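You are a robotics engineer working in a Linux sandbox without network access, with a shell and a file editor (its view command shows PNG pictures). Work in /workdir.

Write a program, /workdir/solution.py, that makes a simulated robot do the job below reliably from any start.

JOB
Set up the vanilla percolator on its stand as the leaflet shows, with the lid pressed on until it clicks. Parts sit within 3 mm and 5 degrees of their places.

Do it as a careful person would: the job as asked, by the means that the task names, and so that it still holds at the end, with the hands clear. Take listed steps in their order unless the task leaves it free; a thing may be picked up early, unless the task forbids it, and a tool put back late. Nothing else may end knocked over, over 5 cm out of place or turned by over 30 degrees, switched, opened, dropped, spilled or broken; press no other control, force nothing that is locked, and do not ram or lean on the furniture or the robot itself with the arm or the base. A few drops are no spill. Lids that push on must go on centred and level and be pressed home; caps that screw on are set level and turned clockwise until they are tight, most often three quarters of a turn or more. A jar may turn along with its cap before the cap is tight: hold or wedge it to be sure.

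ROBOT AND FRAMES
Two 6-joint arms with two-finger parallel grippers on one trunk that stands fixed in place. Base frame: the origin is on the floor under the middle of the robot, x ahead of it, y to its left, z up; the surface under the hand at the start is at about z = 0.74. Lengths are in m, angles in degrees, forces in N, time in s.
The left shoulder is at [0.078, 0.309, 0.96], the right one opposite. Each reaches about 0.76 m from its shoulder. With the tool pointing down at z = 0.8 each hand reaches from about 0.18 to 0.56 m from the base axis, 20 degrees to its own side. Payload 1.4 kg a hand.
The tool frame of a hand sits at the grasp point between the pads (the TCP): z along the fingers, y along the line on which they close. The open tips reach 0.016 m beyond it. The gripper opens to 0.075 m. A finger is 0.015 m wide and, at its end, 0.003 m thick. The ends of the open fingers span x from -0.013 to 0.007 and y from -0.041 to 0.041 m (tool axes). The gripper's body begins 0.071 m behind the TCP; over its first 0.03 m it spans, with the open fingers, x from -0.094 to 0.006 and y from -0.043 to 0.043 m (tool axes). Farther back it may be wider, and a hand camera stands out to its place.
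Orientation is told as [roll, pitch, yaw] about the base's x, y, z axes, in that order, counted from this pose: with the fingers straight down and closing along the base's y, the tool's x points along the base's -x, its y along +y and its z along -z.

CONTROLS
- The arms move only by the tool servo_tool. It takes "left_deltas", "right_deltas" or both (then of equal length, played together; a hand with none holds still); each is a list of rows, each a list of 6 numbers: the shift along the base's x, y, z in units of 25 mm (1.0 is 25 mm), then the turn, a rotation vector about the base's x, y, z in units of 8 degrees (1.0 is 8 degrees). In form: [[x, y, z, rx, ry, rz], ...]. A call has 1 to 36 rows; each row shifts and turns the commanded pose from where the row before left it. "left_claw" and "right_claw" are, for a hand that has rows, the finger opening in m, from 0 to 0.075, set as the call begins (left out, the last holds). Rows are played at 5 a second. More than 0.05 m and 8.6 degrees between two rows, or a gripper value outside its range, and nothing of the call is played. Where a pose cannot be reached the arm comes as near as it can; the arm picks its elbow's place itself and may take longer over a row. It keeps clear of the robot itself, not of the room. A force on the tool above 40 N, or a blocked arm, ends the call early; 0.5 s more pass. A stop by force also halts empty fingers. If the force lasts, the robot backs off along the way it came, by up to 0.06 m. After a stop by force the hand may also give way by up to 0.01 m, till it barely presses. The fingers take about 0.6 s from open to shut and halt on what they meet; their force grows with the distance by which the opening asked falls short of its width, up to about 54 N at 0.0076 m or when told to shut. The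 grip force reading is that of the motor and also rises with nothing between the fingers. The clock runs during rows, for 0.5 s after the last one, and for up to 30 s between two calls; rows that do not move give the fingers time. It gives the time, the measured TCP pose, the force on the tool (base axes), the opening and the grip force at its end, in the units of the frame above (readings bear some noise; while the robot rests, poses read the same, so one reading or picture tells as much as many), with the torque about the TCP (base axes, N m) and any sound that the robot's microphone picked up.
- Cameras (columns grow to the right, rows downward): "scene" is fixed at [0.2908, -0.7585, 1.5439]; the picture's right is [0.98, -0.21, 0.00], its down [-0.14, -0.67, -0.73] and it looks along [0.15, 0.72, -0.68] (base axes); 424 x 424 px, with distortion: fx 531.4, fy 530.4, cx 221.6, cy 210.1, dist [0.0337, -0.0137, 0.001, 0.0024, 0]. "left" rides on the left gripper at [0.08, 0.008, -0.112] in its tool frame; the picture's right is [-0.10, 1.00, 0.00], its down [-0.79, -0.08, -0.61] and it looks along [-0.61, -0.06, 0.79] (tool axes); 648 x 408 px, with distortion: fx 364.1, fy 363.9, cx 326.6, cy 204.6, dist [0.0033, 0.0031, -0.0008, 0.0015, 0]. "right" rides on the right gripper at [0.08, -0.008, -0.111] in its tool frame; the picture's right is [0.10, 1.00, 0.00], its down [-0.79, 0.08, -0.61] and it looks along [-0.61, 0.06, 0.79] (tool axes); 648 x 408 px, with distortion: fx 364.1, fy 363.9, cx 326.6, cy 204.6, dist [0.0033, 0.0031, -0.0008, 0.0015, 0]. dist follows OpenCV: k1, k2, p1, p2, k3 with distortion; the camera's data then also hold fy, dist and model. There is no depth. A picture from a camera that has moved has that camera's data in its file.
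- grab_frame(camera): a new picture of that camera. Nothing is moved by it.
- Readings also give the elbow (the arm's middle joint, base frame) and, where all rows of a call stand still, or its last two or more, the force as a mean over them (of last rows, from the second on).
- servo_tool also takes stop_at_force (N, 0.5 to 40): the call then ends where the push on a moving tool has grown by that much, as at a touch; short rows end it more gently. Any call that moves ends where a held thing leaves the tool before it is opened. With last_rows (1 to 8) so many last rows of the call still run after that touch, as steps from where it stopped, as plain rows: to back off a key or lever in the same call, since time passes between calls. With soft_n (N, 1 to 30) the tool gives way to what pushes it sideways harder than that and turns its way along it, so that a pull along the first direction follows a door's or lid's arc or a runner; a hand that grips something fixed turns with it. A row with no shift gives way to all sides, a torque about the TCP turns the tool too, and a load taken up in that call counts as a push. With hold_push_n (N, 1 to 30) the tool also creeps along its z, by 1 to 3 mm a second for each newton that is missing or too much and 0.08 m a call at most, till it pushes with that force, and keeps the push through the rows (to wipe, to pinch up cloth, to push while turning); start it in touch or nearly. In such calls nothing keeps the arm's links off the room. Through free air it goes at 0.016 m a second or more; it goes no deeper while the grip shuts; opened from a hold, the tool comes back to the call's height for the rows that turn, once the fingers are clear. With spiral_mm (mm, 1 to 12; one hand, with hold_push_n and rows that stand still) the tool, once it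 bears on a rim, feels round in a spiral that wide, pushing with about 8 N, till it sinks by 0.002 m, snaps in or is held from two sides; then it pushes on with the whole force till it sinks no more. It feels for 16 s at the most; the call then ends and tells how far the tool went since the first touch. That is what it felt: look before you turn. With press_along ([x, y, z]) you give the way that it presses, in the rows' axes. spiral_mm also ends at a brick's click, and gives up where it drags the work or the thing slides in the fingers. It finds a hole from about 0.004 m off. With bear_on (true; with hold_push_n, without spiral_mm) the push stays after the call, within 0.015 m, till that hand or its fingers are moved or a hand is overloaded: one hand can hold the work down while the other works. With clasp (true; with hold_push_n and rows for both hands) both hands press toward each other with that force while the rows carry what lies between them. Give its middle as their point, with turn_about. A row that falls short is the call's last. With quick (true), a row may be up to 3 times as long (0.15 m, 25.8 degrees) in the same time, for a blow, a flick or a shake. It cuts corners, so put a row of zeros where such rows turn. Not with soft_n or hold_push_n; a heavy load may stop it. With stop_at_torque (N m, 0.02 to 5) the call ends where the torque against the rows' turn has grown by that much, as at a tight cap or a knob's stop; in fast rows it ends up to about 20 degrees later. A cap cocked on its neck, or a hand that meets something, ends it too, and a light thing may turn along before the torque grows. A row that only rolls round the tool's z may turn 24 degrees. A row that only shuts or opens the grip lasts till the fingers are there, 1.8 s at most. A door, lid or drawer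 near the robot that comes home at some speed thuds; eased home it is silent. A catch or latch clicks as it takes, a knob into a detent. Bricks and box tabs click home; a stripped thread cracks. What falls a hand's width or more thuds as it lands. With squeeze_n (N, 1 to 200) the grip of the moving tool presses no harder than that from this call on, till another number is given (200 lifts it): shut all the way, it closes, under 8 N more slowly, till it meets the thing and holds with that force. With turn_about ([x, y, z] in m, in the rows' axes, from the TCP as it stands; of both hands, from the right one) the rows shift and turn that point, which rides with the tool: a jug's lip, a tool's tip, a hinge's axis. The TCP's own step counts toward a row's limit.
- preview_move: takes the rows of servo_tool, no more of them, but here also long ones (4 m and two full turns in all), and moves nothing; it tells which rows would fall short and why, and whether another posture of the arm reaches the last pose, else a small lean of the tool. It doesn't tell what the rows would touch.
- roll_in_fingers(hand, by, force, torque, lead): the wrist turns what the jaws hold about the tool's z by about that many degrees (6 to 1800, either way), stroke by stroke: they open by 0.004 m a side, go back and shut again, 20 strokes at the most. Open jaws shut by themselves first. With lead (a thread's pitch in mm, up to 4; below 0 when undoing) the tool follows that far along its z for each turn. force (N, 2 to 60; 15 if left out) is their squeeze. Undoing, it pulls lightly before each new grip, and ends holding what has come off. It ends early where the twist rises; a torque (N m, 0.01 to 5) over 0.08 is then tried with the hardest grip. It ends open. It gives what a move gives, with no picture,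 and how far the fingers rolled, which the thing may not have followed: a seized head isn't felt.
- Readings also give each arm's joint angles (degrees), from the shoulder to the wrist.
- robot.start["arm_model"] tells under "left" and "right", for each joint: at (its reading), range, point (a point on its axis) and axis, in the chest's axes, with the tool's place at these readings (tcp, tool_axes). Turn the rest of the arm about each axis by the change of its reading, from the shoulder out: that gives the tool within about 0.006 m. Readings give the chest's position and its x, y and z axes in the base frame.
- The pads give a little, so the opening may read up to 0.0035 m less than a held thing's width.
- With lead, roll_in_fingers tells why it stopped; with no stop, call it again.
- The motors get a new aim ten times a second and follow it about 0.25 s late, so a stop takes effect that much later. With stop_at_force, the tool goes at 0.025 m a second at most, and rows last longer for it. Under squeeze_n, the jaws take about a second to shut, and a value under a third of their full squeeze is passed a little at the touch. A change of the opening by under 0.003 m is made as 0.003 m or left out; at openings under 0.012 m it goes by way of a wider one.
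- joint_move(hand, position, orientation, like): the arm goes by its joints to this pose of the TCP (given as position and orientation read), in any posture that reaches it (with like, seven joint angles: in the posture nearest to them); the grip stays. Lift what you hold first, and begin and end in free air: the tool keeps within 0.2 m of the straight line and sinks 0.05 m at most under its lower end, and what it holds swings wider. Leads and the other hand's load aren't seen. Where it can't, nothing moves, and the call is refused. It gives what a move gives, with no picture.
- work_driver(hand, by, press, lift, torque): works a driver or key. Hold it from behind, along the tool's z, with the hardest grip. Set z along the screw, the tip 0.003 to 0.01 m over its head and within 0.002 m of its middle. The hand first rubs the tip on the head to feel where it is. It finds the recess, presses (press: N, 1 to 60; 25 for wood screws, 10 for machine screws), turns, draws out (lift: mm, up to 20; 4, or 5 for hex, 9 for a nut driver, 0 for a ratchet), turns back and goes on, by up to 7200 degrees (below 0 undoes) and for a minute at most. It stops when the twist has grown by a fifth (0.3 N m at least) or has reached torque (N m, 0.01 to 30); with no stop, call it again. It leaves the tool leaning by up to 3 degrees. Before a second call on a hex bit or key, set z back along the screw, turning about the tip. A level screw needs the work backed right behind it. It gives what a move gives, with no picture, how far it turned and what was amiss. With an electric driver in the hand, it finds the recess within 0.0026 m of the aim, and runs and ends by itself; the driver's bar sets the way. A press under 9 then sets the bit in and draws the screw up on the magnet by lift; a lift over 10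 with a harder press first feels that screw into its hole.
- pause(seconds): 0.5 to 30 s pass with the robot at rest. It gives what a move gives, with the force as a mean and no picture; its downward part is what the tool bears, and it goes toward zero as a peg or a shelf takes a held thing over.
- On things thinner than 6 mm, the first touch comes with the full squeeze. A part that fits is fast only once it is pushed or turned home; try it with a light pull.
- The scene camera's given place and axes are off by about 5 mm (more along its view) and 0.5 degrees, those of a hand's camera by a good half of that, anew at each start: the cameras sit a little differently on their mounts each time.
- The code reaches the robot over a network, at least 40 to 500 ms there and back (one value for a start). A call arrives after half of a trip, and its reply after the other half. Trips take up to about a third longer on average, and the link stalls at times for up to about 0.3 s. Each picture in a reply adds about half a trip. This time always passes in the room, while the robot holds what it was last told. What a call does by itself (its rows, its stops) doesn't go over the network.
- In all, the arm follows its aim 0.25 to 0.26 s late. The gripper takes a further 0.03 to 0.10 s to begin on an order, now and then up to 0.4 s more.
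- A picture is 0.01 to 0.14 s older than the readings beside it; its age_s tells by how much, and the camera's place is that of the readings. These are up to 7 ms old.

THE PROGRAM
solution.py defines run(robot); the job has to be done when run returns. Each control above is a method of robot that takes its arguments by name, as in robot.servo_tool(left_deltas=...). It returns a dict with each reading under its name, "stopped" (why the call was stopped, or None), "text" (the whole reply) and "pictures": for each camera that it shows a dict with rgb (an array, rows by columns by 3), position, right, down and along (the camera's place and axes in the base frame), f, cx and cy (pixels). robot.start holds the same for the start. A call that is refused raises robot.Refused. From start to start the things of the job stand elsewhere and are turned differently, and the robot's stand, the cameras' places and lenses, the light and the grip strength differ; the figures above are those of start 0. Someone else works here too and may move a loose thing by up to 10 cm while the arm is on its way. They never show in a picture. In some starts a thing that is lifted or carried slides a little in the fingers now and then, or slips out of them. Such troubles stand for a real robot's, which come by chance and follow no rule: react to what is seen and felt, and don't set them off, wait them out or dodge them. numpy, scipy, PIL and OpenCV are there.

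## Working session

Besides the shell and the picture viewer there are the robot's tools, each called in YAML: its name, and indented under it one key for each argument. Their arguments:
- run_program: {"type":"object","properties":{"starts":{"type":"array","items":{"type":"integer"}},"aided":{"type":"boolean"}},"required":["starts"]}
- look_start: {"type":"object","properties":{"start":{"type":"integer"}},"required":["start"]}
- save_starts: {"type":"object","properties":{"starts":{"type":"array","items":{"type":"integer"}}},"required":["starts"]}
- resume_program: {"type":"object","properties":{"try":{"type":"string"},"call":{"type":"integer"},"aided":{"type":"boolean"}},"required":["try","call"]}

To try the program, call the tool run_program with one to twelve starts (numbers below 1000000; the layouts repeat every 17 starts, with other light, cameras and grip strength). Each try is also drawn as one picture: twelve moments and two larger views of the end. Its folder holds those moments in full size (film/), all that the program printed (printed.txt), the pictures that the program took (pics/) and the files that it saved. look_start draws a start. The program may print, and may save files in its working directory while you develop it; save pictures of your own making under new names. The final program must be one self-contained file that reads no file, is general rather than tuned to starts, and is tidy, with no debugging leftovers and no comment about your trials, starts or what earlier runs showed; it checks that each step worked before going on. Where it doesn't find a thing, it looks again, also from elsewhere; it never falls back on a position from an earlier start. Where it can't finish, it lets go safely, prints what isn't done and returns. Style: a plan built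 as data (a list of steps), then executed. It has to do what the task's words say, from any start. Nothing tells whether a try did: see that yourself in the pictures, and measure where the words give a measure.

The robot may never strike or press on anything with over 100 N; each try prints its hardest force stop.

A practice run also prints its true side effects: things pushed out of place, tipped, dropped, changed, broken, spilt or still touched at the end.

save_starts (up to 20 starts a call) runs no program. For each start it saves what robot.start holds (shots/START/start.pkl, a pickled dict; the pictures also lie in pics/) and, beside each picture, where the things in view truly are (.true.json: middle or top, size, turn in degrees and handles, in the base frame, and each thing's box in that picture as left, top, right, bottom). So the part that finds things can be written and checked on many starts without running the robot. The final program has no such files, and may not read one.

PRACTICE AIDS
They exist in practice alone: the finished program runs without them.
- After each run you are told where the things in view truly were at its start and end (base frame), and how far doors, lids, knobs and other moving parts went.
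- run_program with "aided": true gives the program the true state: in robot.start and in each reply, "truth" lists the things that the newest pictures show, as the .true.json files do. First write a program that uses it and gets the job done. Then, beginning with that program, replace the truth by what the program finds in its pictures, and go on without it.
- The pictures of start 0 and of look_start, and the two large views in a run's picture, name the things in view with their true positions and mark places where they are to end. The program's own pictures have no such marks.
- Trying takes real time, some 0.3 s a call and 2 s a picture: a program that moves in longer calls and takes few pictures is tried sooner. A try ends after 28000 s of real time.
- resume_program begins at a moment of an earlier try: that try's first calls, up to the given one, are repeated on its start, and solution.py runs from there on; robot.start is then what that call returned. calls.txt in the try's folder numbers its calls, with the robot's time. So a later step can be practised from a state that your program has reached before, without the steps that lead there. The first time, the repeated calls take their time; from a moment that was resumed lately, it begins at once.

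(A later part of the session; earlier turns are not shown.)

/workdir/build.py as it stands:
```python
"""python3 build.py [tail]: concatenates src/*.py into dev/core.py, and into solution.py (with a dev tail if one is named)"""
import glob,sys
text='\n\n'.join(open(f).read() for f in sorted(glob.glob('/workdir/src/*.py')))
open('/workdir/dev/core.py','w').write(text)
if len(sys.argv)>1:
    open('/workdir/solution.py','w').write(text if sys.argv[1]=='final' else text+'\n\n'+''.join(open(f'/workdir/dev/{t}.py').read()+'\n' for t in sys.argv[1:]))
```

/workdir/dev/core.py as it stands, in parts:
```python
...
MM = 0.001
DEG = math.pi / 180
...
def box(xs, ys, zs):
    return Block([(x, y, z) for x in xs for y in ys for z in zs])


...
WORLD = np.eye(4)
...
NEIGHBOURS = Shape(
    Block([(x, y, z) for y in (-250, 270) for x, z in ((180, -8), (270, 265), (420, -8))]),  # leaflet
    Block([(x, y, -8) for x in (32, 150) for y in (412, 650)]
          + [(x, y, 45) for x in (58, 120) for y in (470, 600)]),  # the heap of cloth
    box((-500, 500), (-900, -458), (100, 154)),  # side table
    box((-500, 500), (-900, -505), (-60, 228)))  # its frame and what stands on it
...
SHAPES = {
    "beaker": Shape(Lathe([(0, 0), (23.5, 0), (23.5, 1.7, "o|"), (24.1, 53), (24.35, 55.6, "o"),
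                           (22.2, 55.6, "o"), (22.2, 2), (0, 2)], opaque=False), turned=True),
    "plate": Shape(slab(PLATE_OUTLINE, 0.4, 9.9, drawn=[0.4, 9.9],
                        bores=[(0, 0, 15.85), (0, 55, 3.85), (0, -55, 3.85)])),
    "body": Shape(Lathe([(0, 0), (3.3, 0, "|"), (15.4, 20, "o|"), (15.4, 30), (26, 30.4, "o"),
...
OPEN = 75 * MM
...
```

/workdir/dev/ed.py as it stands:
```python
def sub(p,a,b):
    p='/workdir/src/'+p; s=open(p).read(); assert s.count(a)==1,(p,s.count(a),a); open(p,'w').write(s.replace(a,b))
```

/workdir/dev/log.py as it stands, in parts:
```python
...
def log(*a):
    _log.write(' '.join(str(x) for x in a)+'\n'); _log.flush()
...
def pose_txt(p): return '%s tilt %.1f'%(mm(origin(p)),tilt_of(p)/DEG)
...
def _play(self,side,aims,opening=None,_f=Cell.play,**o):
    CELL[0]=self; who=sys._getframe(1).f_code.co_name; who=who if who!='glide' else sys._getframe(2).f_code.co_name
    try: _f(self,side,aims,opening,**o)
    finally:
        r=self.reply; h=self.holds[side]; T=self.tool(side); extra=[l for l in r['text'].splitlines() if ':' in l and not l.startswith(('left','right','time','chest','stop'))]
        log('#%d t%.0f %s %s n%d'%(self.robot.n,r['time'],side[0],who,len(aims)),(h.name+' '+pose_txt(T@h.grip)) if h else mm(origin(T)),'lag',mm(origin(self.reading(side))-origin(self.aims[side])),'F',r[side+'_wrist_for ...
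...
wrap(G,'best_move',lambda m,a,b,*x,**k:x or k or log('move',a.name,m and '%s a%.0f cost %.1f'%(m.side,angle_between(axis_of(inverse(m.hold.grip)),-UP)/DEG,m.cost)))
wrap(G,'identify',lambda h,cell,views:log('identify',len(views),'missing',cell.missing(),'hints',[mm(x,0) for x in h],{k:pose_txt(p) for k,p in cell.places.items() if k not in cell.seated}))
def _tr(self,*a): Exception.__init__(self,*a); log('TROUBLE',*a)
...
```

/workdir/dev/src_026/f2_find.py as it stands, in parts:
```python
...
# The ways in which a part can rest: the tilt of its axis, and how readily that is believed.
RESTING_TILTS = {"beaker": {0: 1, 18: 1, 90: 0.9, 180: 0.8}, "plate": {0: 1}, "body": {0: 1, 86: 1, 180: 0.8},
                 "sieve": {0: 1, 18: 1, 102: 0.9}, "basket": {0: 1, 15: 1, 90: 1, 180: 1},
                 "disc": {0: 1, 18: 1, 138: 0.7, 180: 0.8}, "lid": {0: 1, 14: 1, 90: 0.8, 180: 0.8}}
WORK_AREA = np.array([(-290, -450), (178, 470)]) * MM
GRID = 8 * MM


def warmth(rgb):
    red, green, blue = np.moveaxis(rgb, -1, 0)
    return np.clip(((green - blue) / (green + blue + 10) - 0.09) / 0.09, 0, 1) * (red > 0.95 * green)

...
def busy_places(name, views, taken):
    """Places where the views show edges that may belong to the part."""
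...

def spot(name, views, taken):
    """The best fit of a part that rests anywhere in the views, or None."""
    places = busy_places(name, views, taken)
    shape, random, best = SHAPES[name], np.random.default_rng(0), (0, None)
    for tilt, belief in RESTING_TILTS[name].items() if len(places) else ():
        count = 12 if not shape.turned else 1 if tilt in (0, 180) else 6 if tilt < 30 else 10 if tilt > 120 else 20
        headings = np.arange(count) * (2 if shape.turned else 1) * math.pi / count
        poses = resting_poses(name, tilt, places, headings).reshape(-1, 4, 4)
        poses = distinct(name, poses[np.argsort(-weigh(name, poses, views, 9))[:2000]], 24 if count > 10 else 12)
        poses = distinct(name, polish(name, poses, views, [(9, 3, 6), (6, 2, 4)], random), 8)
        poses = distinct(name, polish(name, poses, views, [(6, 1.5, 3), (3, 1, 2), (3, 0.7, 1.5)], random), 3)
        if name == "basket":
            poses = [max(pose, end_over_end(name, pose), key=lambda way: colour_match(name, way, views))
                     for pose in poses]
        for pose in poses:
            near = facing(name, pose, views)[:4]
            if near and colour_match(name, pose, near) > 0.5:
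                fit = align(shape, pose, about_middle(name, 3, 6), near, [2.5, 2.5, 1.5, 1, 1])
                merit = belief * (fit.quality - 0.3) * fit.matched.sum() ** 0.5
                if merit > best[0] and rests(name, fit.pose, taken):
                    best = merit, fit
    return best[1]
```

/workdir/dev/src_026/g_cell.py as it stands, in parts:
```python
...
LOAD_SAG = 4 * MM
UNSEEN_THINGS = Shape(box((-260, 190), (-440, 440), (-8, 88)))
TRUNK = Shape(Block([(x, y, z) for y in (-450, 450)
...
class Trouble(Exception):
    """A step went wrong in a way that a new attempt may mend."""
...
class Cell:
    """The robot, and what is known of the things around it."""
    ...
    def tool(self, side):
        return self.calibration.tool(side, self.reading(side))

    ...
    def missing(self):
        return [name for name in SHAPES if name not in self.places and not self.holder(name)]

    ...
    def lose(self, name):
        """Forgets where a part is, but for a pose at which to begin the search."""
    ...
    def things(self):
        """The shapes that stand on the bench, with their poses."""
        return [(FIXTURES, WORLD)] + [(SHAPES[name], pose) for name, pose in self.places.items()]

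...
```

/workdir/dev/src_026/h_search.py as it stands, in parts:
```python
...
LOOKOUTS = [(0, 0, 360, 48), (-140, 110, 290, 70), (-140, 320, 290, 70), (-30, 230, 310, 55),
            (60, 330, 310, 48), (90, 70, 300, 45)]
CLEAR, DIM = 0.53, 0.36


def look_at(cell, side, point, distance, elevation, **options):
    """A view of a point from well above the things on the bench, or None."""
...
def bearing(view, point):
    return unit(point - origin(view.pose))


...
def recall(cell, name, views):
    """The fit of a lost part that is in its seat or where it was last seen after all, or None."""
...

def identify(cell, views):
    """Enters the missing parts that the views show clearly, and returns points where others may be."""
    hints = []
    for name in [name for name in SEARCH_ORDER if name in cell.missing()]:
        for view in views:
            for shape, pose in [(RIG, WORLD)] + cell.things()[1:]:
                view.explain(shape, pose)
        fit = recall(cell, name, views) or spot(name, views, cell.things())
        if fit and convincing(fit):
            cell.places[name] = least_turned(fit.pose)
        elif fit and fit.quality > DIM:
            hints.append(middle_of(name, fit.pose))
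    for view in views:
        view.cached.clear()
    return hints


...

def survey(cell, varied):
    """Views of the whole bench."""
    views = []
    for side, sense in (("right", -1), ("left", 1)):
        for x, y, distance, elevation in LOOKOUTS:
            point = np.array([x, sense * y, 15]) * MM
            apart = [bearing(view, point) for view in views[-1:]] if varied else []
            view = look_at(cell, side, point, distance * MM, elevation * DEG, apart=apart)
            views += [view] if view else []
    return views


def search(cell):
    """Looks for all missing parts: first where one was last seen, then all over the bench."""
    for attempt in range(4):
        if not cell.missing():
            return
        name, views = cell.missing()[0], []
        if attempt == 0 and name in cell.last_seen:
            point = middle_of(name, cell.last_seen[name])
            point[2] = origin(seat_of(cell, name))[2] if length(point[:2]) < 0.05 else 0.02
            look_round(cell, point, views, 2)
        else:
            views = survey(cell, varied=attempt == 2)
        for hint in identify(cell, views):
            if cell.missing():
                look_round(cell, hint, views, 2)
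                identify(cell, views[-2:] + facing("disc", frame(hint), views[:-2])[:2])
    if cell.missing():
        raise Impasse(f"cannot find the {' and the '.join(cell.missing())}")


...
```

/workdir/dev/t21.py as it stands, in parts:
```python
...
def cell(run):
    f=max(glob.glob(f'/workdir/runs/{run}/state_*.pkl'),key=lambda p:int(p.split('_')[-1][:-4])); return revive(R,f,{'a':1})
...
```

```bash
cd /workdir; export OMP_NUM_THREADS=1 OPENBLAS_NUM_THREADS=1; cd dev; python3 - <<'E'
from ed import *
sub('f2_find.py','''RESTING_TILTS = {"beaker": {0: 1, 18: 1, 90: 0.9, 180: 0.8}, "plate": {0: 1}, "body": {0: 1, 86: 1, 180: 0.8},
                 "sieve": {0: 1, 18: 1, 102: 0.9}, "basket": {0: 1, 15: 1, 90: 1, 180: 1},
                 "disc": {0: 1, 18: 1, 138: 0.7, 180: 0.8}, "lid": {0: 1, 14: 1, 90: 0.8, 180: 0.8}}
WORK_AREA = np.array([(-290, -450), (178, 470)]) * MM
''','''RESTING_TILTS = {"beaker": {0: 1, 18: 1, 90: 0.9, 180: 0.8},
                 "plate": {0: 1},
                 "body": {0: 1, 53: 0.9, 86: 1, 180: 0.8},
                 "sieve": {0: 1, 18: 1, 102: 0.9},
                 "basket": {0: 1, 15: 1, 90: 1, 180: 1},
                 "disc": {0: 1, 18: 1, 138: 0.7, 180: 0.8},
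                 "lid": {0: 1, 14: 1, 90: 0.8, 144: 0.7, 180: 0.8}}
LEANING_TILTS = dict.fromkeys((20, 35, 50, 65, 78, 102, 115, 130), 0.8)
WORK_AREA = np.array([(-340, -450), (178, 700)]) * MM
''')
sub('f2_find.py','''def spot(name, views, taken):
    """The best fit of a part that rests anywhere in the views, or None."""
    places = busy_places(name, views, taken)
    shape, random, best = SHAPES[name], np.random.default_rng(0), (0, None)
    for tilt, belief in RESTING_TILTS[name].items() if len(places) else ():
''','''def spot(name, views, taken, tilts):
    """The best fit of a part that rests anywhere in the views at about one of the tilts, or None."""
    places = busy_places(name, views, taken + [(NEIGHBOURS, WORLD)])
    shape, random, best = SHAPES[name], np.random.default_rng(0), (0, None)
    for tilt, belief in tilts.items() if len(places) else ():
''')
sub('h_search.py','''def identify(cell, views):
    """Enters the missing parts that the views show clearly, and returns points where others may be."""''','''def identify(cell, views, thorough):
    """Enters the missing parts that the views show clearly, and returns points where others may be."""''')
sub('h_search.py','''        fit = recall(cell, name, views) or spot(name, views, cell.things())
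''','''        tilts = (LEANING_TILTS if thorough else {}) | RESTING_TILTS[name]
        fit = recall(cell, name, views) or spot(name, views, cell.things(), tilts)
''')
sub('h_search.py','''            (60, 330, 310, 48), (90, 70, 300, 45)]
''','''            (60, 330, 310, 48), (90, 70, 300, 45)]
OUTER_LOOKOUTS = [(-30, 540, 320, 55), (-190, 560, 290, 72), (-250, 300, 280, 80), (-250, 40, 280, 75)]
''')
sub('h_search.py','''def survey(cell, varied):
    """Views of the whole bench."""
    views = []
    for side, sense in (("right", -1), ("left", 1)):
        for x, y, distance, elevation in LOOKOUTS:
            point = np.array([x, sense * y, 15]) * MM
            apart = [bearing(view, point) for view in views[-1:]] if varied else []
            view = look_at(cell, side, point, distance * MM, elevation * DEG, apart=apart)
            views += [view] if view else []
    return views
''','''def survey(cell, lookouts, varied):
    """Views of the whole bench."""
    views = []
    for side, sense in (("right", -1), ("left", 1)):
        for x, y, distance, elevation in lookouts:
            point = np.array([x, sense * y, 15]) * MM
            if point[1] > WORK_AREA[0, 1]:
                apart = [bearing(view, point) for view in views[-1:]] if varied else []
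                view = look_at(cell, side, point, distance * MM, elevation * DEG, apart=apart)
                views += [view] if view else []
    return views
''')
sub('h_search.py','''    """Looks for all missing parts: first where one was last seen, then all over the bench."""
    for attempt in range(4):
        if not cell.missing():
            return
        name, views = cell.missing()[0], []
''','''    """Looks for all missing parts: first where one was last seen, then ever more widely and thoroughly."""
    for attempt in range(5):
        if not cell.missing():
            return
        name, views, thorough = cell.missing()[0], [], attempt > 1
''')
sub('h_search.py','''            views = survey(cell, varied=attempt == 2)
        for hint in identify(cell, views):
''','''            views = survey(cell, LOOKOUTS + OUTER_LOOKOUTS * thorough, varied=attempt == 3)
        for hint in identify(cell, views, thorough):
''')
sub('h_search.py','views[:-2])[:2])','views[:-2])[:2], thorough)')
sub('g_cell.py','box((-260, 190), (-440, 440), (-8, 88))','box((-300, 190), (-440, 700), (-8, 88))')
E
sed -i "s/lambda h,cell,views:log('identify'/lambda h,cell,views,*_:log('identify'/" log.py
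cat > x9.py <<'E'
# forced drops: each listed part is let go once, early in its first carry
import re as _re
_seed=int(_re.search(r'start(\d+)',os.getcwd())[1]); _rnd=np.random.default_rng(_seed)
_DROPS={n:int(_rnd.integers(2,9)) for n in ('beaker','plate','body','sieve','basket') if _rnd.random()<0.7}
def _drop_play(self,side,aims,opening=None,_f=Cell.play,**o):
    h=self.holds[side]
    if h and h.name in _DROPS and sys._getframe(1).f_code.co_name=='travel' and len(aims)>14:
        k=_DROPS.pop(h.name); _f(self,side,aims[:k],opening,**o)
        log('FORCED DROP',h.name,pose_txt(self.tool(side)@h.grip)); self.lose(h.name)
        _f(self,side,aims[k:k+3],min(OPEN,h.width+5*MM)); _f(self,side,[self.aims[side]]*3,0.0,squeeze_n=30)
        raise Trouble(f"the {h.name} was dropped")
    _f(self,side,aims,opening,**o)
_play2=Cell.play
def _play(self,side,aims,opening=None,**o): pass
Cell.play=_drop_play
E
cd ..; python3 build.py state rec log x4 x9; python3 dev/lint.py 2>/dev/null || (cd dev; python3 lint.py)
```

```text
unused: []
unused local edges ['eye']
2385 lines
```

```bash
cd /workdir/dev; python3 - <<'E'
s=open('x9.py').read().replace('''_play2=Cell.play
def _play(self,side,aims,opening=None,**o): pass
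''','')
open('x9.py','w').write(s)
s=open('log.py').read()
s=s.replace("who=sys._getframe(1).f_code.co_name; who=who if who!='glide' else sys._getframe(2).f_code.co_name","who=next(n for n in (sys._getframe(k).f_code.co_name for k in (1,2,3)) if n not in ('glide','_drop_play'))")
open('log.py','w').write(s)
E
cd ..; python3 build.py state rec log x4 x9; tail -15 solution.py
```

```text
# forced drops: each listed part is let go once, early in its first carry
import re as _re
_seed=int(_re.search(r'start(\d+)',os.getcwd())[1]); _rnd=np.random.default_rng(_seed)
_DROPS={n:int(_rnd.integers(2,9)) for n in ('beaker','plate','body','sieve','basket') if _rnd.random()<0.7}
def _drop_play(self,side,aims,opening=None,_f=Cell.play,**o):
    h=self.holds[side]
    if h and h.name in _DROPS and sys._getframe(1).f_code.co_name=='travel' and len(aims)>14:
        k=_DROPS.pop(h.name); _f(self,side,aims[:k],opening,**o)
        log('FORCED DROP',h.name,pose_txt(self.tool(side)@h.grip)); self.lose(h.name)
        _f(self,side,aims[k:k+3],min(OPEN,h.width+5*MM)); _f(self,side,[self.aims[side]]*3,0.0,squeeze_n=30)
        raise Trouble(f"the {h.name} was dropped")
    _f(self,side,aims,opening,**o)
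Cell.play=_drop_play
```

run_program:
  starts: [136,138,142,143,144,145,147,148,149,150,157,163]
  aided: true

```text
start 136: the program ran to its end; ended at 1104 s after 472 calls; force stops 0; side effects: none; picture: runs/028_start136/film.png
truly, at the start (base frame, m): receiving beaker middle [0.451, 0.122, 0.776], turned 178.0 degrees; bridge plate middle [0.59, 0.16, 0.76], turned -90.0 degrees; percolator body middle [0.41, 0.236, 0.793], turned 57.0 degrees; stemmed sieve middle [0.363, -0.121, 0.784], turned 8.0 degrees; vanilla basket middle [0.445, -0.334, 0.78], turned 131.0 degrees; spreader disc middle [0.641, 0.0, 0.754], turned 124.0 degrees; percolator lid middle [0.542, -0.32, 0.776], turned 77.0 degrees; tape dispenser middle [0.3, -0.6, 0.936], turned 90.0 degrees; stapler arm middle [0.51, -0.609, 0.941], turned to -0.0 degrees (shut 0.0, open 9.0); stapler middle [0.51, -0.61, 0.916], turned 80.0 degrees; cheesecloth middle [0.58, 0.459, 0.768], its own corners [[0.564, 0.44, 0.749], [0.523, 0.351, 0.744], [0.556, 0.523, 0.77], [0.62, 0.607, 0.741]], 21% lying open; packing slip middle [0.37, -0.87, 0.9], turned 90.0 degrees
truly, at the end (base frame, m): receiving beaker middle [0.51, -0.04, 0.792], turned 20.0 degrees; bridge plate middle [0.511, -0.04, 0.839], turned -90.0 degrees; percolator body middle [0.511, -0.04, 0.859], turned 25.0 degrees; percolator lid middle [0.511, -0.04, 0.922], turned 103.0 degrees; tape dispenser middle [0.3, -0.6, 0.936], turned 90.0 degrees; stapler middle [0.51, -0.61, 0.916], turned 80.0 degrees; stapler arm middle [0.51, -0.609, 0.941], turned to -0.0 degrees (shut 0.0, open 9.0); cheesecloth middle [0.58, 0.459, 0.768], its own corners [[0.564, 0.44, 0.749], [0.523, 0.351, 0.744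], [0.556, 0.523, 0.77], [0.62, 0.607, 0.741]], 21% lying open; percolator stand middle [0.51, -0.04, 0.799], turned -90.0 degrees; percolator board middle [0.53, -0.04, 0.76], turned -90.0 degrees
truly, parts that move: stapler arm turns from 0 (shut) to 9 (open) degrees: -0 at the start, -0 to -0 on the way, -0 at the end
Trying to stand the beaker in the ring: the beaker was dropped.
Trying to put the bridge plate on the pins: the plate was dropped.
Trying to hang the body in the plate: the body was dropped.
Trying to lower the sieve into the body: the sieve was dropped.
DONE [] 2756 760

start 138: the program ran to its end; ended at 1075 s after 487 calls; force stops 0; side effects: none; picture: runs/028_start138/film.png
truly, at the start (base frame, m): receiving beaker middle [0.399, 0.129, 0.776], turned 25.0 degrees; bridge plate middle [0.59, 0.21, 0.76], turned -90.0 degrees; percolator body middle [0.382, 0.243, 0.785], turned 157.0 degrees; stemmed sieve middle [0.401, -0.092, 0.789], turned -166.0 degrees; vanilla basket middle [0.341, -0.283, 0.761], turned 89.0 degrees; spreader disc middle [0.661, 0.121, 0.754], turned -172.0 degrees; percolator lid middle [0.472, -0.262, 0.776], turned -63.0 degrees; tape dispenser middle [0.3, -0.55, 0.936], turned 90.0 degrees; stapler arm middle [0.51, -0.559, 0.941], turned to -0.0 degrees (shut 0.0, open 9.0); stapler middle [0.51, -0.56, 0.916], turned 80.0 degrees; cheesecloth middle [0.58, 0.509, 0.768], its own corners [[0.564, 0.49, 0.749], [0.523, 0.401, 0.744], [0.556, 0.573, 0.77], [0.62, 0.657, 0.741]], 21% lying open; packing slip middle [0.37, -0.82, 0.9], turned 90.0 degrees
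truly, at the end (base frame, m): receiving beaker middle [0.509, 0.01, 0.792], turned -179.0 degrees; bridge plate middle [0.51, 0.009, 0.839], turned -90.0 degrees; percolator body middle [0.51, 0.009, 0.859], turned 139.0 degrees; percolator lid middle [0.51, 0.009, 0.922], turned -33.0 degrees; tape dispenser middle [0.3, -0.55, 0.936], turned 90.0 degrees; stapler middle [0.51, -0.56, 0.916], turned 80.0 degrees; stapler arm middle [0.51, -0.559, 0.941], turned to -0.0 degrees (shut 0.0, open 9.0); cheesecloth middle [0.58, 0.509, 0.768], its own corners [[0.564, 0.49, 0.749], [0.523, 0.401, 0.744], [0.556, 0.573, 0.77], [0.62, 0.657, 0.741]], 21% lying open; percolator stand middle [0.51, 0.01, 0.799], turned -90.0 degrees; percolator board middle [0.53, 0.01, 0.76], turned -90.0 degrees
truly, parts that move: stapler arm turns from 0 (shut) to 9 (open) degrees: -0 at the start, -0 to -0 on the way, -0 at the end
Trying to stand the beaker in the ring: the beaker was dropped.
Trying to stand the beaker in the ring: the disc has been moved.
Trying to put the bridge plate on the pins: the left hand was stopped.
Trying to slide the basket over the stem: the basket was dropped.
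Trying to slide the basket over the stem: the basket needs a new grip.
DONE [] 2294 112

start 142: the program ran to its end; ended at 612 s after 337 calls; force stops 0; side effects: none; picture: runs/028_start142/film.png
truly, at the start (base frame, m): receiving beaker middle [0.484, 0.055, 0.776], turned 87.0 degrees; bridge plate middle [0.59, 0.06, 0.76], turned -90.0 degrees; percolator body middle [0.398, 0.08, 0.793], turned -126.0 degrees; stemmed sieve middle [0.41, -0.261, 0.789], turned 88.0 degrees; vanilla basket middle [0.495, -0.347, 0.78], turned -178.0 degrees; spreader disc middle [0.538, -0.256, 0.754], turned -176.0 degrees; percolator lid middle [0.59, -0.431, 0.776], turned 77.0 degrees; tape dispenser middle [0.3, -0.7, 0.936], turned 90.0 degrees; cheesecloth middle [0.58, 0.359, 0.768], its own corners [[0.564, 0.34, 0.749], [0.523, 0.251, 0.744], [0.556, 0.423, 0.77], [0.62, 0.507, 0.741]], 21% lying open; stapler arm middle [0.51, -0.709, 0.941], turned to -0.0 degrees (shut 0.0, open 9.0); stapler middle [0.51, -0.71, 0.916], turned 80.0 degrees
truly, at the end (base frame, m): receiving beaker middle [0.51, -0.141, 0.792], turned 50.0 degrees; bridge plate middle [0.51, -0.14, 0.839], turned -90.0 degrees; percolator body middle [0.51, -0.14, 0.859], turned -157.0 degrees; percolator lid middle [0.51, -0.14, 0.922], turned 117.0 degrees; cheesecloth middle [0.58, 0.359, 0.768], its own corners [[0.564, 0.34, 0.749], [0.523, 0.251, 0.744], [0.556, 0.423, 0.77], [0.62, 0.507, 0.741]], 21% lying open; percolator stand middle [0.51, -0.14, 0.799], turned -90.0 degrees; percolator board middle [0.53, -0.14, 0.76], turned -90.0 degrees; tape dispenser middle [0.3, -0.7, 0.936], turned 90.0 degrees; stapler middle [0.51, -0.71, 0.916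], turned 80.0 degrees; stapler arm middle [0.51, -0.709, 0.941], turned to -0.0 degrees (shut 0.0, open 9.0)
truly, parts that move: stapler arm turns from 0 (shut) to 9 (open) degrees: -0 at the start, -0 to -0 on the way, -0 at the end
Trying to stand the beaker in the ring: the beaker was dropped.
Trying to put the bridge plate on the pins: the plate was dropped.
DONE [] 1725 49

start 143: the program ran to its end; ended at 886 s after 470 calls; force stops 0; side effects: none; picture: runs/028_start143/film.png
truly, at the start (base frame, m): receiving beaker middle [0.527, 0.291, 0.774], turned -125.0 degrees; bridge plate middle [0.59, 0.16, 0.76], turned -90.0 degrees; percolator body middle [0.437, 0.277, 0.793], turned 16.0 degrees; stemmed sieve middle [0.406, -0.139, 0.789], turned 51.0 degrees; vanilla basket middle [0.425, -0.29, 0.78], turned -141.0 degrees; percolator lid middle [0.538, -0.296, 0.776], turned 81.0 degrees; tape dispenser middle [0.3, -0.6, 0.936], turned 90.0 degrees; stapler arm middle [0.51, -0.609, 0.941], turned to -0.0 degrees (shut 0.0, open 9.0); stapler middle [0.51, -0.61, 0.916], turned 80.0 degrees; percolator stand middle [0.51, -0.04, 0.799], turned -90.0 degrees; percolator board middle [0.53, -0.04, 0.76], turned -90.0 degrees; packing slip middle [0.37, -0.87, 0.9], turned 90.0 degrees
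truly, at the end (base frame, m): receiving beaker middle [0.511, -0.041, 0.792], turned 164.0 degrees; bridge plate middle [0.51, -0.04, 0.839], turned -90.0 degrees; percolator body middle [0.51, -0.041, 0.859], turned -99.0 degrees; percolator lid middle [0.51, -0.041, 0.922], turned 80.0 degrees; tape dispenser middle [0.3, -0.6, 0.936], turned 90.0 degrees; stapler middle [0.51, -0.61, 0.916], turned 80.0 degrees; stapler arm middle [0.51, -0.609, 0.941], turned to -0.0 degrees (shut 0.0, open 9.0); cheesecloth middle [0.58, 0.459, 0.768], its own corners [[0.564, 0.44, 0.749], [0.523, 0.352, 0.744], [0.556, 0.523, 0.77], [0.62, 0.607, 0.741]], 21% lying open; percolator stand middle [0.51, -0.04, 0.799], turned -90.0 degrees; percolator board middle [0.53, -0.04, 0.76], turned -90.0 degrees
truly, parts that move: stapler arm turns from 0 (shut) to 9 (open) degrees: -0 at the start, -0 to -0 on the way, -0 at the end
Trying to stand the beaker in the ring: the beaker was dropped.
Trying to put the bridge plate on the pins: the plate was dropped.
Trying to hang the body in the plate: the body was dropped.
Trying to slide the basket over the stem: the basket was dropped.
Trying to put the lid on: the lid slipped out of the fingers.
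DONE [] 2121 70

start 144: the program ran to its end; ended at 222 s after 89 calls; force stops 0; side effects: none; picture: runs/028_start144/film.png
truly, at the start (base frame, m): receiving beaker middle [0.425, 0.294, 0.773], turned 149.0 degrees; bridge plate middle [0.59, 0.16, 0.76], turned -90.0 degrees; percolator body middle [0.484, 0.089, 0.793], turned -114.0 degrees; stemmed sieve middle [0.41, -0.001, 0.789], turned 95.0 degrees; vanilla basket middle [0.401, -0.283, 0.78], turned -138.0 degrees; spreader disc middle [0.55, -0.155, 0.754], turned -80.0 degrees; percolator lid middle [0.544, -0.224, 0.776], turned 89.0 degrees; tape dispenser middle [0.3, -0.6, 0.936], turned 90.0 degrees; stapler arm middle [0.51, -0.609, 0.941], turned to -0.0 degrees (shut 0.0, open 9.0); stapler middle [0.51, -0.61, 0.916], turned 80.0 degrees; percolator stand middle [0.51, -0.04, 0.799], turned -90.0 degrees; percolator board middle [0.53, -0.04, 0.76], turned -90.0 degrees; packing slip middle [0.37, -0.87, 0.9], turned 90.0 degrees
truly, at the end (base frame, m): receiving beaker middle [0.509, -0.04, 0.792], turned 64.0 degrees; bridge plate middle [0.507, 0.177, 0.753], turned -78.0 degrees; percolator body middle [0.432, 0.139, 0.775], turned -6.0 degrees; stemmed sieve middle [0.41, -0.001, 0.789], turned 95.0 degrees; vanilla basket middle [0.401, -0.283, 0.78], turned -138.0 degrees; percolator lid middle [0.544, -0.224, 0.776], turned 89.0 degrees; tape dispenser middle [0.3, -0.6, 0.936], turned 90.0 degrees; stapler middle [0.51, -0.61, 0.916], turned 80.0 degrees; stapler arm middle [0.51, -0.609, 0.941], turned to -0.0 degrees (shut 0.0, open 9.0); cheesecloth middle [0.58, 0.459, 0.768], its own corners [[0.564, 0.44, 0.749], [0.523, 0.351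, 0.744], [0.556, 0.523, 0.77], [0.62, 0.607, 0.741]], 21% lying open; percolator stand middle [0.51, -0.04, 0.799], turned -90.0 degrees; percolator board middle [0.53, -0.04, 0.76], turned -90.0 degrees
truly, parts that move: stapler arm turns from 0 (shut) to 9 (open) degrees: -0 at the start, -0 to -0 on the way, -0 at the end
Trying to put the bridge plate on the pins: the body has been moved.
Trying to put the bridge plate on the pins: the plate was dropped.
Trying to put the bridge plate on the pins: no hand can bring the plate to its seat.
Trying to put the bridge plate on the pins: no hand can bring the plate to its seat.
Trying to put the bridge plate on the pins: no hand can bring the plate to its seat.
Trying to put the bridge plate on the pins: no hand can bring the plate to its seat.
Trying to put the bridge plate on the pins: no hand can bring the plate to its seat.
LEFT ['put the bridge plate on the pins'] 605 56

start 145: the program ran to its end; ended at 616 s after 292 calls; force stops 0; side effects: perc body is still touched; picture: runs/028_start145/film.png
truly, at the start (base frame, m): receiving beaker middle [0.482, 0.062, 0.776], turned -166.0 degrees; bridge plate middle [0.59, 0.11, 0.76], turned -90.0 degrees; percolator body middle [0.358, 0.218, 0.785], turned -131.0 degrees; stemmed sieve middle [0.374, -0.087, 0.786], turned -3.0 degrees; vanilla basket middle [0.48, -0.296, 0.78], turned -19.0 degrees; spreader disc middle [0.612, -0.205, 0.754], turned -15.0 degrees; percolator lid middle [0.608, -0.364, 0.776], turned 73.0 degrees; tape dispenser middle [0.3, -0.65, 0.936], turned 90.0 degrees; stapler middle [0.51, -0.66, 0.916], turned 80.0 degrees; stapler arm middle [0.51, -0.659, 0.941], turned to -0.0 degrees (shut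 0.0, open 9.0); cheesecloth middle [0.58, 0.409, 0.768], its own corners [[0.564, 0.39, 0.749], [0.523, 0.301, 0.744], [0.556, 0.473, 0.77], [0.62, 0.557, 0.741]], 21% lying open; packing slip middle [0.37, -0.92, 0.9], turned 90.0 degrees
truly, at the end (base frame, m): receiving beaker middle [0.511, -0.091, 0.792], turned -146.0 degrees; bridge plate middle [0.509, -0.09, 0.839], turned -90.0 degrees; stemmed sieve middle [0.374, -0.087, 0.786], turned -3.0 degrees; vanilla basket middle [0.48, -0.296, 0.78], turned -19.0 degrees; spreader disc middle [0.612, -0.205, 0.754], turned -15.0 degrees; percolator lid middle [0.608, -0.364, 0.776], turned 73.0 degrees; tape dispenser middle [0.3, -0.65, 0.936], turned 90.0 degrees; cheesecloth middle [0.58, 0.409, 0.768], its own corners [[0.564, 0.39, 0.749], [0.523, 0.301, 0.744], [0.556, 0.473, 0.77], [0.62, 0.557, 0.741]], 21% lying open; percolator stand middle [0.51, -0.09, 0.799], turned -90.0 degrees; stapler middle [0.51, -0.66, 0.916], turned 80.0 degrees; stapler arm middle [0.51, -0.659, 0.941], turned to -0.0 degrees (shut 0.0, open 9.0); percolator board middle [0.53, -0.09, 0.76], turned -90.0 degrees
truly, parts that move: stapler arm turns from 0 (shut) to 9 (open) degrees: -0 at the start, -0 to -0 on the way, -0 at the end
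Trying to stand the beaker in the ring: the beaker was dropped.
Trying to hang the body in the plate: the body was dropped.
Giving up: cannot find the body.
LEFT ['hang the body in the plate'] 1643 81

start 147: the program ran to its end; ended at 565 s after 224 calls; force stops 0; side effects: none; picture: runs/028_start147/film.png
truly, at the start (base frame, m): receiving beaker middle [0.528, 0.245, 0.773], turned 101.0 degrees; bridge plate middle [0.59, 0.11, 0.76], turned -90.0 degrees; percolator body middle [0.407, 0.095, 0.793], turned 179.0 degrees; stemmed sieve middle [0.374, -0.124, 0.786], turned 15.0 degrees; vanilla basket middle [0.413, -0.407, 0.78], turned 41.0 degrees; spreader disc middle [0.637, -0.1, 0.754], turned -178.0 degrees; percolator lid middle [0.6, -0.31, 0.776], turned 2.0 degrees; percolator stand middle [0.51, -0.09, 0.799], turned -90.0 degrees; percolator board middle [0.53, -0.09, 0.76], turned -90.0 degrees; cheesecloth middle [0.58, 0.409, 0.768], its own corners [[0.564, 0.39, 0.749], [0.523, 0.301, 0.744], [0.556, 0.473, 0.77], [0.62, 0.557, 0.741]], 21% lying open
truly, at the end (base frame, m): receiving beaker middle [0.51, -0.09, 0.792], turned 25.0 degrees; bridge plate middle [0.511, -0.09, 0.839], turned -90.0 degrees; percolator body middle [0.511, -0.091, 0.859], turned -81.0 degrees; stemmed sieve middle [0.512, -0.091, 0.889], turned -9.0 degrees; vanilla basket middle [0.38, -0.537, 0.762], turned 106.0 degrees; spreader disc middle [0.637, -0.1, 0.754], turned -178.0 degrees; percolator lid middle [0.6, -0.31, 0.776], turned 2.0 degrees; tape dispenser middle [0.3, -0.65, 0.936], turned 90.0 degrees; cheesecloth middle [0.58, 0.409, 0.768], its own corners [[0.564, 0.39, 0.749], [0.523, 0.301, 0.744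], [0.556, 0.473, 0.77], [0.62, 0.557, 0.741]], 21% lying open; percolator stand middle [0.51, -0.09, 0.799], turned -90.0 degrees; stapler middle [0.51, -0.66, 0.916], turned 80.0 degrees; stapler arm middle [0.51, -0.659, 0.941], turned to -0.0 degrees (shut 0.0, open 9.0); percolator board middle [0.53, -0.09, 0.76], turned -90.0 degrees
truly, parts that move: stapler arm turns from 0 (shut) to 9 (open) degrees: -0 at the start, -0 to -0 on the way, -0 at the end
Trying to hang the body in the plate: the body was dropped.
Trying to slide the basket over the stem: the basket was dropped.
Trying to slide the basket over the stem: no hand can bring the basket to its seat.
Trying to slide the basket over the stem: no hand can bring the basket to its seat.
Trying to slide the basket over the stem: no hand can bring the basket to its seat.
Trying to slide the basket over the stem: no hand can bring the basket to its seat.
Trying to slide the basket over the stem: no hand can bring the basket to its seat.
Trying to slide the basket over the stem: no hand can bring the basket to its seat.
LEFT ['slide the basket over the stem'] 1563 144

start 148: the program ran to its end; ended at 1132 s after 655 calls; force stops 0; side effects: none; picture: runs/028_start148/film.png
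truly, at the start (base frame, m): receiving beaker middle [0.375, -0.003, 0.773], turned 139.0 degrees; bridge plate middle [0.59, 0.06, 0.76], turned -90.0 degrees; percolator body middle [0.404, 0.112, 0.793], turned -115.0 degrees; stemmed sieve middle [0.366, -0.22, 0.781], turned 121.0 degrees; vanilla basket middle [0.46, -0.352, 0.78], turned -114.0 degrees; spreader disc middle [0.531, -0.254, 0.754], turned 9.0 degrees; percolator lid middle [0.604, -0.373, 0.776], turned -147.0 degrees; percolator stand middle [0.51, -0.14, 0.799], turned -90.0 degrees; percolator board middle [0.53, -0.14, 0.76], turned -90.0 degrees; tape dispenser middle [0.3, -0.7, 0.936], turned 90.0 degrees; stapler middle [0.51, -0.71, 0.916], turned 80.0 degrees; stapler arm middle [0.51, -0.709, 0.941], turned to -0.0 degrees (shut 0.0, open 9.0)
truly, at the end (base frame, m): receiving beaker middle [0.511, -0.14, 0.792], turned 100.0 degrees; bridge plate middle [0.509, -0.141, 0.839], turned -90.0 degrees; percolator body middle [0.33, -0.098, 0.785], turned 155.0 degrees; stemmed sieve middle [0.366, -0.22, 0.781], turned 121.0 degrees; vanilla basket middle [0.46, -0.352, 0.78], turned -113.0 degrees; spreader disc middle [0.531, -0.254, 0.754], turned 9.0 degrees; percolator lid middle [0.604, -0.373, 0.776], turned -147.0 degrees; percolator stand middle [0.51, -0.14, 0.799], turned -90.0 degrees; percolator board middle [0.53, -0.14, 0.76], turned -90.0 degrees; tape dispenser middle [0.3, -0.7, 0.936], turned 90.0 degrees; cheesecloth middle [0.58, 0.359, 0.768], its own corners [[0.564, 0.34, 0.749], [0.523, 0.251, 0.744], [0.556, 0.423, 0.77], [0.62, 0.507, 0.741]], 21% lying open; stapler middle [0.51, -0.71, 0.916], turned 80.0 degrees; stapler arm middle [0.51, -0.709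, 0.941], turned to -0.0 degrees (shut 0.0, open 9.0)
truly, parts that move: stapler arm turns from 0 (shut) to 9 (open) degrees: -0 at the start, -0 to -0 on the way, -0 at the end
Trying to stand the beaker in the ring: the beaker was dropped.
Trying to hang the body in the plate: the body was dropped.
Trying to hang the body in the plate: the body does not sit right.
Trying to hang the body in the plate: the body does not sit right.
Trying to hang the body in the plate: the body does not sit right.
Trying to hang the body in the plate: the body does not sit right.
Trying to hang the body in the plate: the body does not sit right.
Trying to hang the body in the plate: the body does not go in.
LEFT ['hang the body in the plate'] 2818 75

start 149: the program ran to its end; ended at 897 s after 447 calls; force stops 0; side effects: none; picture: runs/028_start149/film.png
truly, at the start (base frame, m): receiving beaker middle [0.456, 0.294, 0.773], turned -32.0 degrees; bridge plate middle [0.59, 0.16, 0.76], turned -90.0 degrees; percolator body middle [0.445, 0.136, 0.793], turned -57.0 degrees; stemmed sieve middle [0.407, 0.044, 0.789], turned 153.0 degrees; vanilla basket middle [0.434, -0.404, 0.761], turned -4.0 degrees; spreader disc middle [0.507, -0.162, 0.754], turned -116.0 degrees; percolator lid middle [0.601, -0.326, 0.776], turned -159.0 degrees; percolator stand middle [0.51, -0.04, 0.799], turned -90.0 degrees; cheesecloth middle [0.58, 0.459, 0.768], its own corners [[0.564, 0.44, 0.749], [0.523, 0.351, 0.744], [0.556, 0.523, 0.77], [0.62, 0.607, 0.741]], 21% lying open; percolator board middle [0.53, -0.04, 0.76], turned -90.0 degrees; tape dispenser middle [0.3, -0.6, 0.936], turned 90.0 degrees
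truly, at the end (base frame, m): receiving beaker middle [0.51, -0.041, 0.792], turned -106.0 degrees; bridge plate middle [0.511, -0.04, 0.839], turned -90.0 degrees; percolator body middle [0.511, -0.04, 0.859], turned -74.0 degrees; percolator lid middle [0.511, -0.04, 0.922], turned -129.0 degrees; tape dispenser middle [0.3, -0.6, 0.936], turned 90.0 degrees; stapler middle [0.51, -0.61, 0.916], turned 80.0 degrees; stapler arm middle [0.51, -0.609, 0.941], turned to -0.0 degrees (shut 0.0, open 9.0); cheesecloth middle [0.58, 0.459, 0.768], its own corners [[0.564, 0.44, 0.749], [0.523, 0.351, 0.744], [0.556, 0.523, 0.77], [0.62, 0.607, 0.741]], 21% lying open; percolator stand middle [0.51, -0.04, 0.799], turned -90.0 degrees; percolator board middle [0.53, -0.04, 0.76], turned -90.0 degrees
truly, parts that move: stapler arm turns from 0 (shut) to 9 (open) degrees: -0 at the start, -0 to -0 on the way, -0 at the end
Trying to stand the beaker in the ring: the beaker was dropped.
Trying to put the bridge plate on the pins: the plate was dropped.
Trying to put the bridge plate on the pins: the sieve has been moved.
Trying to lower the sieve into the body: the sieve slipped out of the fingers.
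Trying to lower the sieve into the body: the sieve was dropped.
Trying to slide the basket over the stem: the basket was dropped.
DONE [] 2160 78

start 150: the program ran to its end; ended at 1231 s after 580 calls; force stops 0; side effects: none; picture: runs/028_start150/film.png
truly, at the start (base frame, m): receiving beaker middle [0.508, 0.057, 0.776], turned -109.0 degrees; bridge plate middle [0.64, 0.06, 0.76], turned -90.0 degrees; percolator body middle [0.523, 0.164, 0.793], turned 24.0 degrees; stemmed sieve middle [0.467, -0.102, 0.789], turned 0.0 degrees; vanilla basket middle [0.53, -0.506, 0.761], turned 162.0 degrees; spreader disc middle [0.704, -0.177, 0.754], turned -124.0 degrees; percolator lid middle [0.533, -0.373, 0.776], turned 92.0 degrees; percolator stand middle [0.56, -0.14, 0.799], turned -90.0 degrees; percolator board middle [0.58, -0.14, 0.76], turned -90.0 degrees; cheesecloth middle [0.63, 0.359, 0.768], its own corners [[0.614, 0.34, 0.749], [0.573, 0.251, 0.744], [0.606, 0.423, 0.77], [0.67, 0.507, 0.741]], 21% lying open
truly, at the end (base frame, m): receiving beaker middle [0.561, -0.14, 0.792], turned 71.0 degrees; bridge plate middle [0.56, -0.139, 0.839], turned -90.0 degrees; percolator body middle [0.561, -0.139, 0.859], turned 7.0 degrees; percolator lid middle [0.561, -0.139, 0.922], turned 120.0 degrees; cheesecloth middle [0.63, 0.359, 0.768], its own corners [[0.614, 0.34, 0.749], [0.573, 0.251, 0.744], [0.606, 0.423, 0.77], [0.67, 0.507, 0.741]], 21% lying open; percolator stand middle [0.56, -0.14, 0.799], turned -90.0 degrees; tape dispenser middle [0.35, -0.7, 0.936], turned 90.0 degrees; percolator board middle [0.58, -0.14, 0.76], turned -90.0 degrees
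truly, parts that move: stapler arm turns from 0 (shut) to 9 (open) degrees: -0 at the start, -0 to -0 on the way, -0 at the end
Trying to stand the beaker in the ring: the beaker was dropped.
Trying to hang the body in the plate: the body was dropped.
Trying to lower the sieve into the body: the sieve was dropped.
DONE [] 2576 122

start 157: the program ran to its end; ended at 513 s after 219 calls; force stops 0; side effects: none; picture: runs/028_start157/film.png
truly, at the start (base frame, m): receiving beaker middle [0.397, 0.077, 0.776], turned 32.0 degrees; bridge plate middle [0.59, 0.11, 0.76], turned -90.0 degrees; percolator body middle [0.349, 0.161, 0.767], turned -96.0 degrees; stemmed sieve middle [0.415, -0.184, 0.789], turned 66.0 degrees; vanilla basket middle [0.414, -0.462, 0.762], turned 8.0 degrees; spreader disc middle [0.646, -0.07, 0.754], turned -147.0 degrees; percolator lid middle [0.602, -0.343, 0.776], turned 39.0 degrees; percolator stand middle [0.51, -0.09, 0.799], turned -90.0 degrees; cheesecloth middle [0.58, 0.409, 0.768], its own corners [[0.564, 0.39, 0.749], [0.523, 0.301, 0.744], [0.556, 0.473, 0.77], [0.62, 0.557, 0.741]], 21% lying open; percolator board middle [0.53, -0.09, 0.76], turned -90.0 degrees; tape dispenser middle [0.3, -0.65, 0.936], turned 90.0 degrees; stapler middle [0.51, -0.66, 0.916], turned 80.0 degrees; stapler arm middle [0.51, -0.659, 0.941], turned to -0.0 degrees (shut 0.0, open 9.0)
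truly, at the end (base frame, m): bridge plate middle [0.59, 0.11, 0.76], turned -90.0 degrees; percolator body middle [0.344, 0.168, 0.766], turned -99.0 degrees; stemmed sieve middle [0.415, -0.184, 0.789], turned 66.0 degrees; vanilla basket middle [0.414, -0.462, 0.762], turned 8.0 degrees; spreader disc middle [0.603, -0.03, 0.754], turned -147.0 degrees; percolator lid middle [0.602, -0.343, 0.776], turned 39.0 degrees; tape dispenser middle [0.3, -0.65, 0.936], turned 90.0 degrees; cheesecloth middle [0.58, 0.409, 0.768], its own corners [[0.564, 0.39, 0.749], [0.523, 0.301, 0.744], [0.556, 0.473, 0.77], [0.62, 0.557, 0.741]], 21% lying open; percolator stand middle [0.51, -0.09, 0.799], turned -90.0 degrees; stapler middle [0.51, -0.66, 0.916], turned 80.0 degrees; stapler arm middle [0.51, -0.659, 0.941], turned to -0.0 degrees (shut 0.0, open 9.0); percolator board middle [0.53, -0.09, 0.76], turned -90.0 degrees
truly, parts that move: stapler arm turns from 0 (shut) to 9 (open) degrees: -0 at the start, -0 to -0 on the way, -0 at the end
Trying to bring hidden parts forward: the disc has been moved.
Trying to stand the beaker in the ring: the beaker was dropped.
Giving up: cannot find the beaker.
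LEFT ['stand the beaker in the ring'] 1211 75

start 163: the program ran to its end; ended at 683 s after 383 calls; force stops 0; side effects: none; picture: runs/028_start163/film.png
truly, at the start (base frame, m): receiving beaker middle [0.489, 0.046, 0.776], turned -90.0 degrees; bridge plate middle [0.59, 0.06, 0.76], turned -90.0 degrees; percolator body middle [0.426, 0.258, 0.767], turned 167.0 degrees; stemmed sieve middle [0.423, -0.306, 0.789], turned -140.0 degrees; vanilla basket middle [0.413, -0.397, 0.78], turned 80.0 degrees; spreader disc middle [0.621, -0.273, 0.754], turned 71.0 degrees; percolator lid middle [0.618, -0.419, 0.776], turned 123.0 degrees; tape dispenser middle [0.3, -0.7, 0.936], turned 90.0 degrees; cheesecloth middle [0.58, 0.359, 0.768], its own corners [[0.564, 0.34, 0.749], [0.523, 0.251, 0.744], [0.556, 0.423, 0.77], [0.62, 0.507, 0.741]], 21% lying open; stapler arm middle [0.51, -0.709, 0.941], turned to -0.0 degrees (shut 0.0, open 9.0)
truly, at the end (base frame, m): receiving beaker middle [0.51, -0.14, 0.792], turned -136.0 degrees; bridge plate middle [0.51, -0.14, 0.839], turned -90.0 degrees; percolator body middle [0.509, -0.14, 0.859], turned 56.0 degrees; percolator lid middle [0.509, -0.14, 0.922], turned 160.0 degrees; cheesecloth middle [0.58, 0.359, 0.768], its own corners [[0.564, 0.34, 0.749], [0.523, 0.251, 0.744], [0.556, 0.423, 0.77], [0.62, 0.507, 0.741]], 21% lying open; percolator stand middle [0.51, -0.14, 0.799], turned -90.0 degrees; percolator board middle [0.53, -0.14, 0.76], turned -90.0 degrees; tape dispenser middle [0.3, -0.7, 0.936], turned 90.0 degrees; stapler middle [0.51, -0.71, 0.916], turned 80.0 degrees; stapler arm middle [0.51, -0.709, 0.941], turned to -0.0 degrees (shut 0.0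, open 9.0)
truly, parts that move: stapler arm turns from 0 (shut) to 9 (open) degrees: -0 at the start, -0 to -0 on the way, -0 at the end
Trying to put the bridge plate on the pins: the plate was dropped.
Trying to hang the body in the plate: the body slipped out of the fingers.
Trying to lower the sieve into the body: the sieve was dropped.
Trying to slide the basket over the stem: the basket was dropped.
DONE [] 1950 71
```

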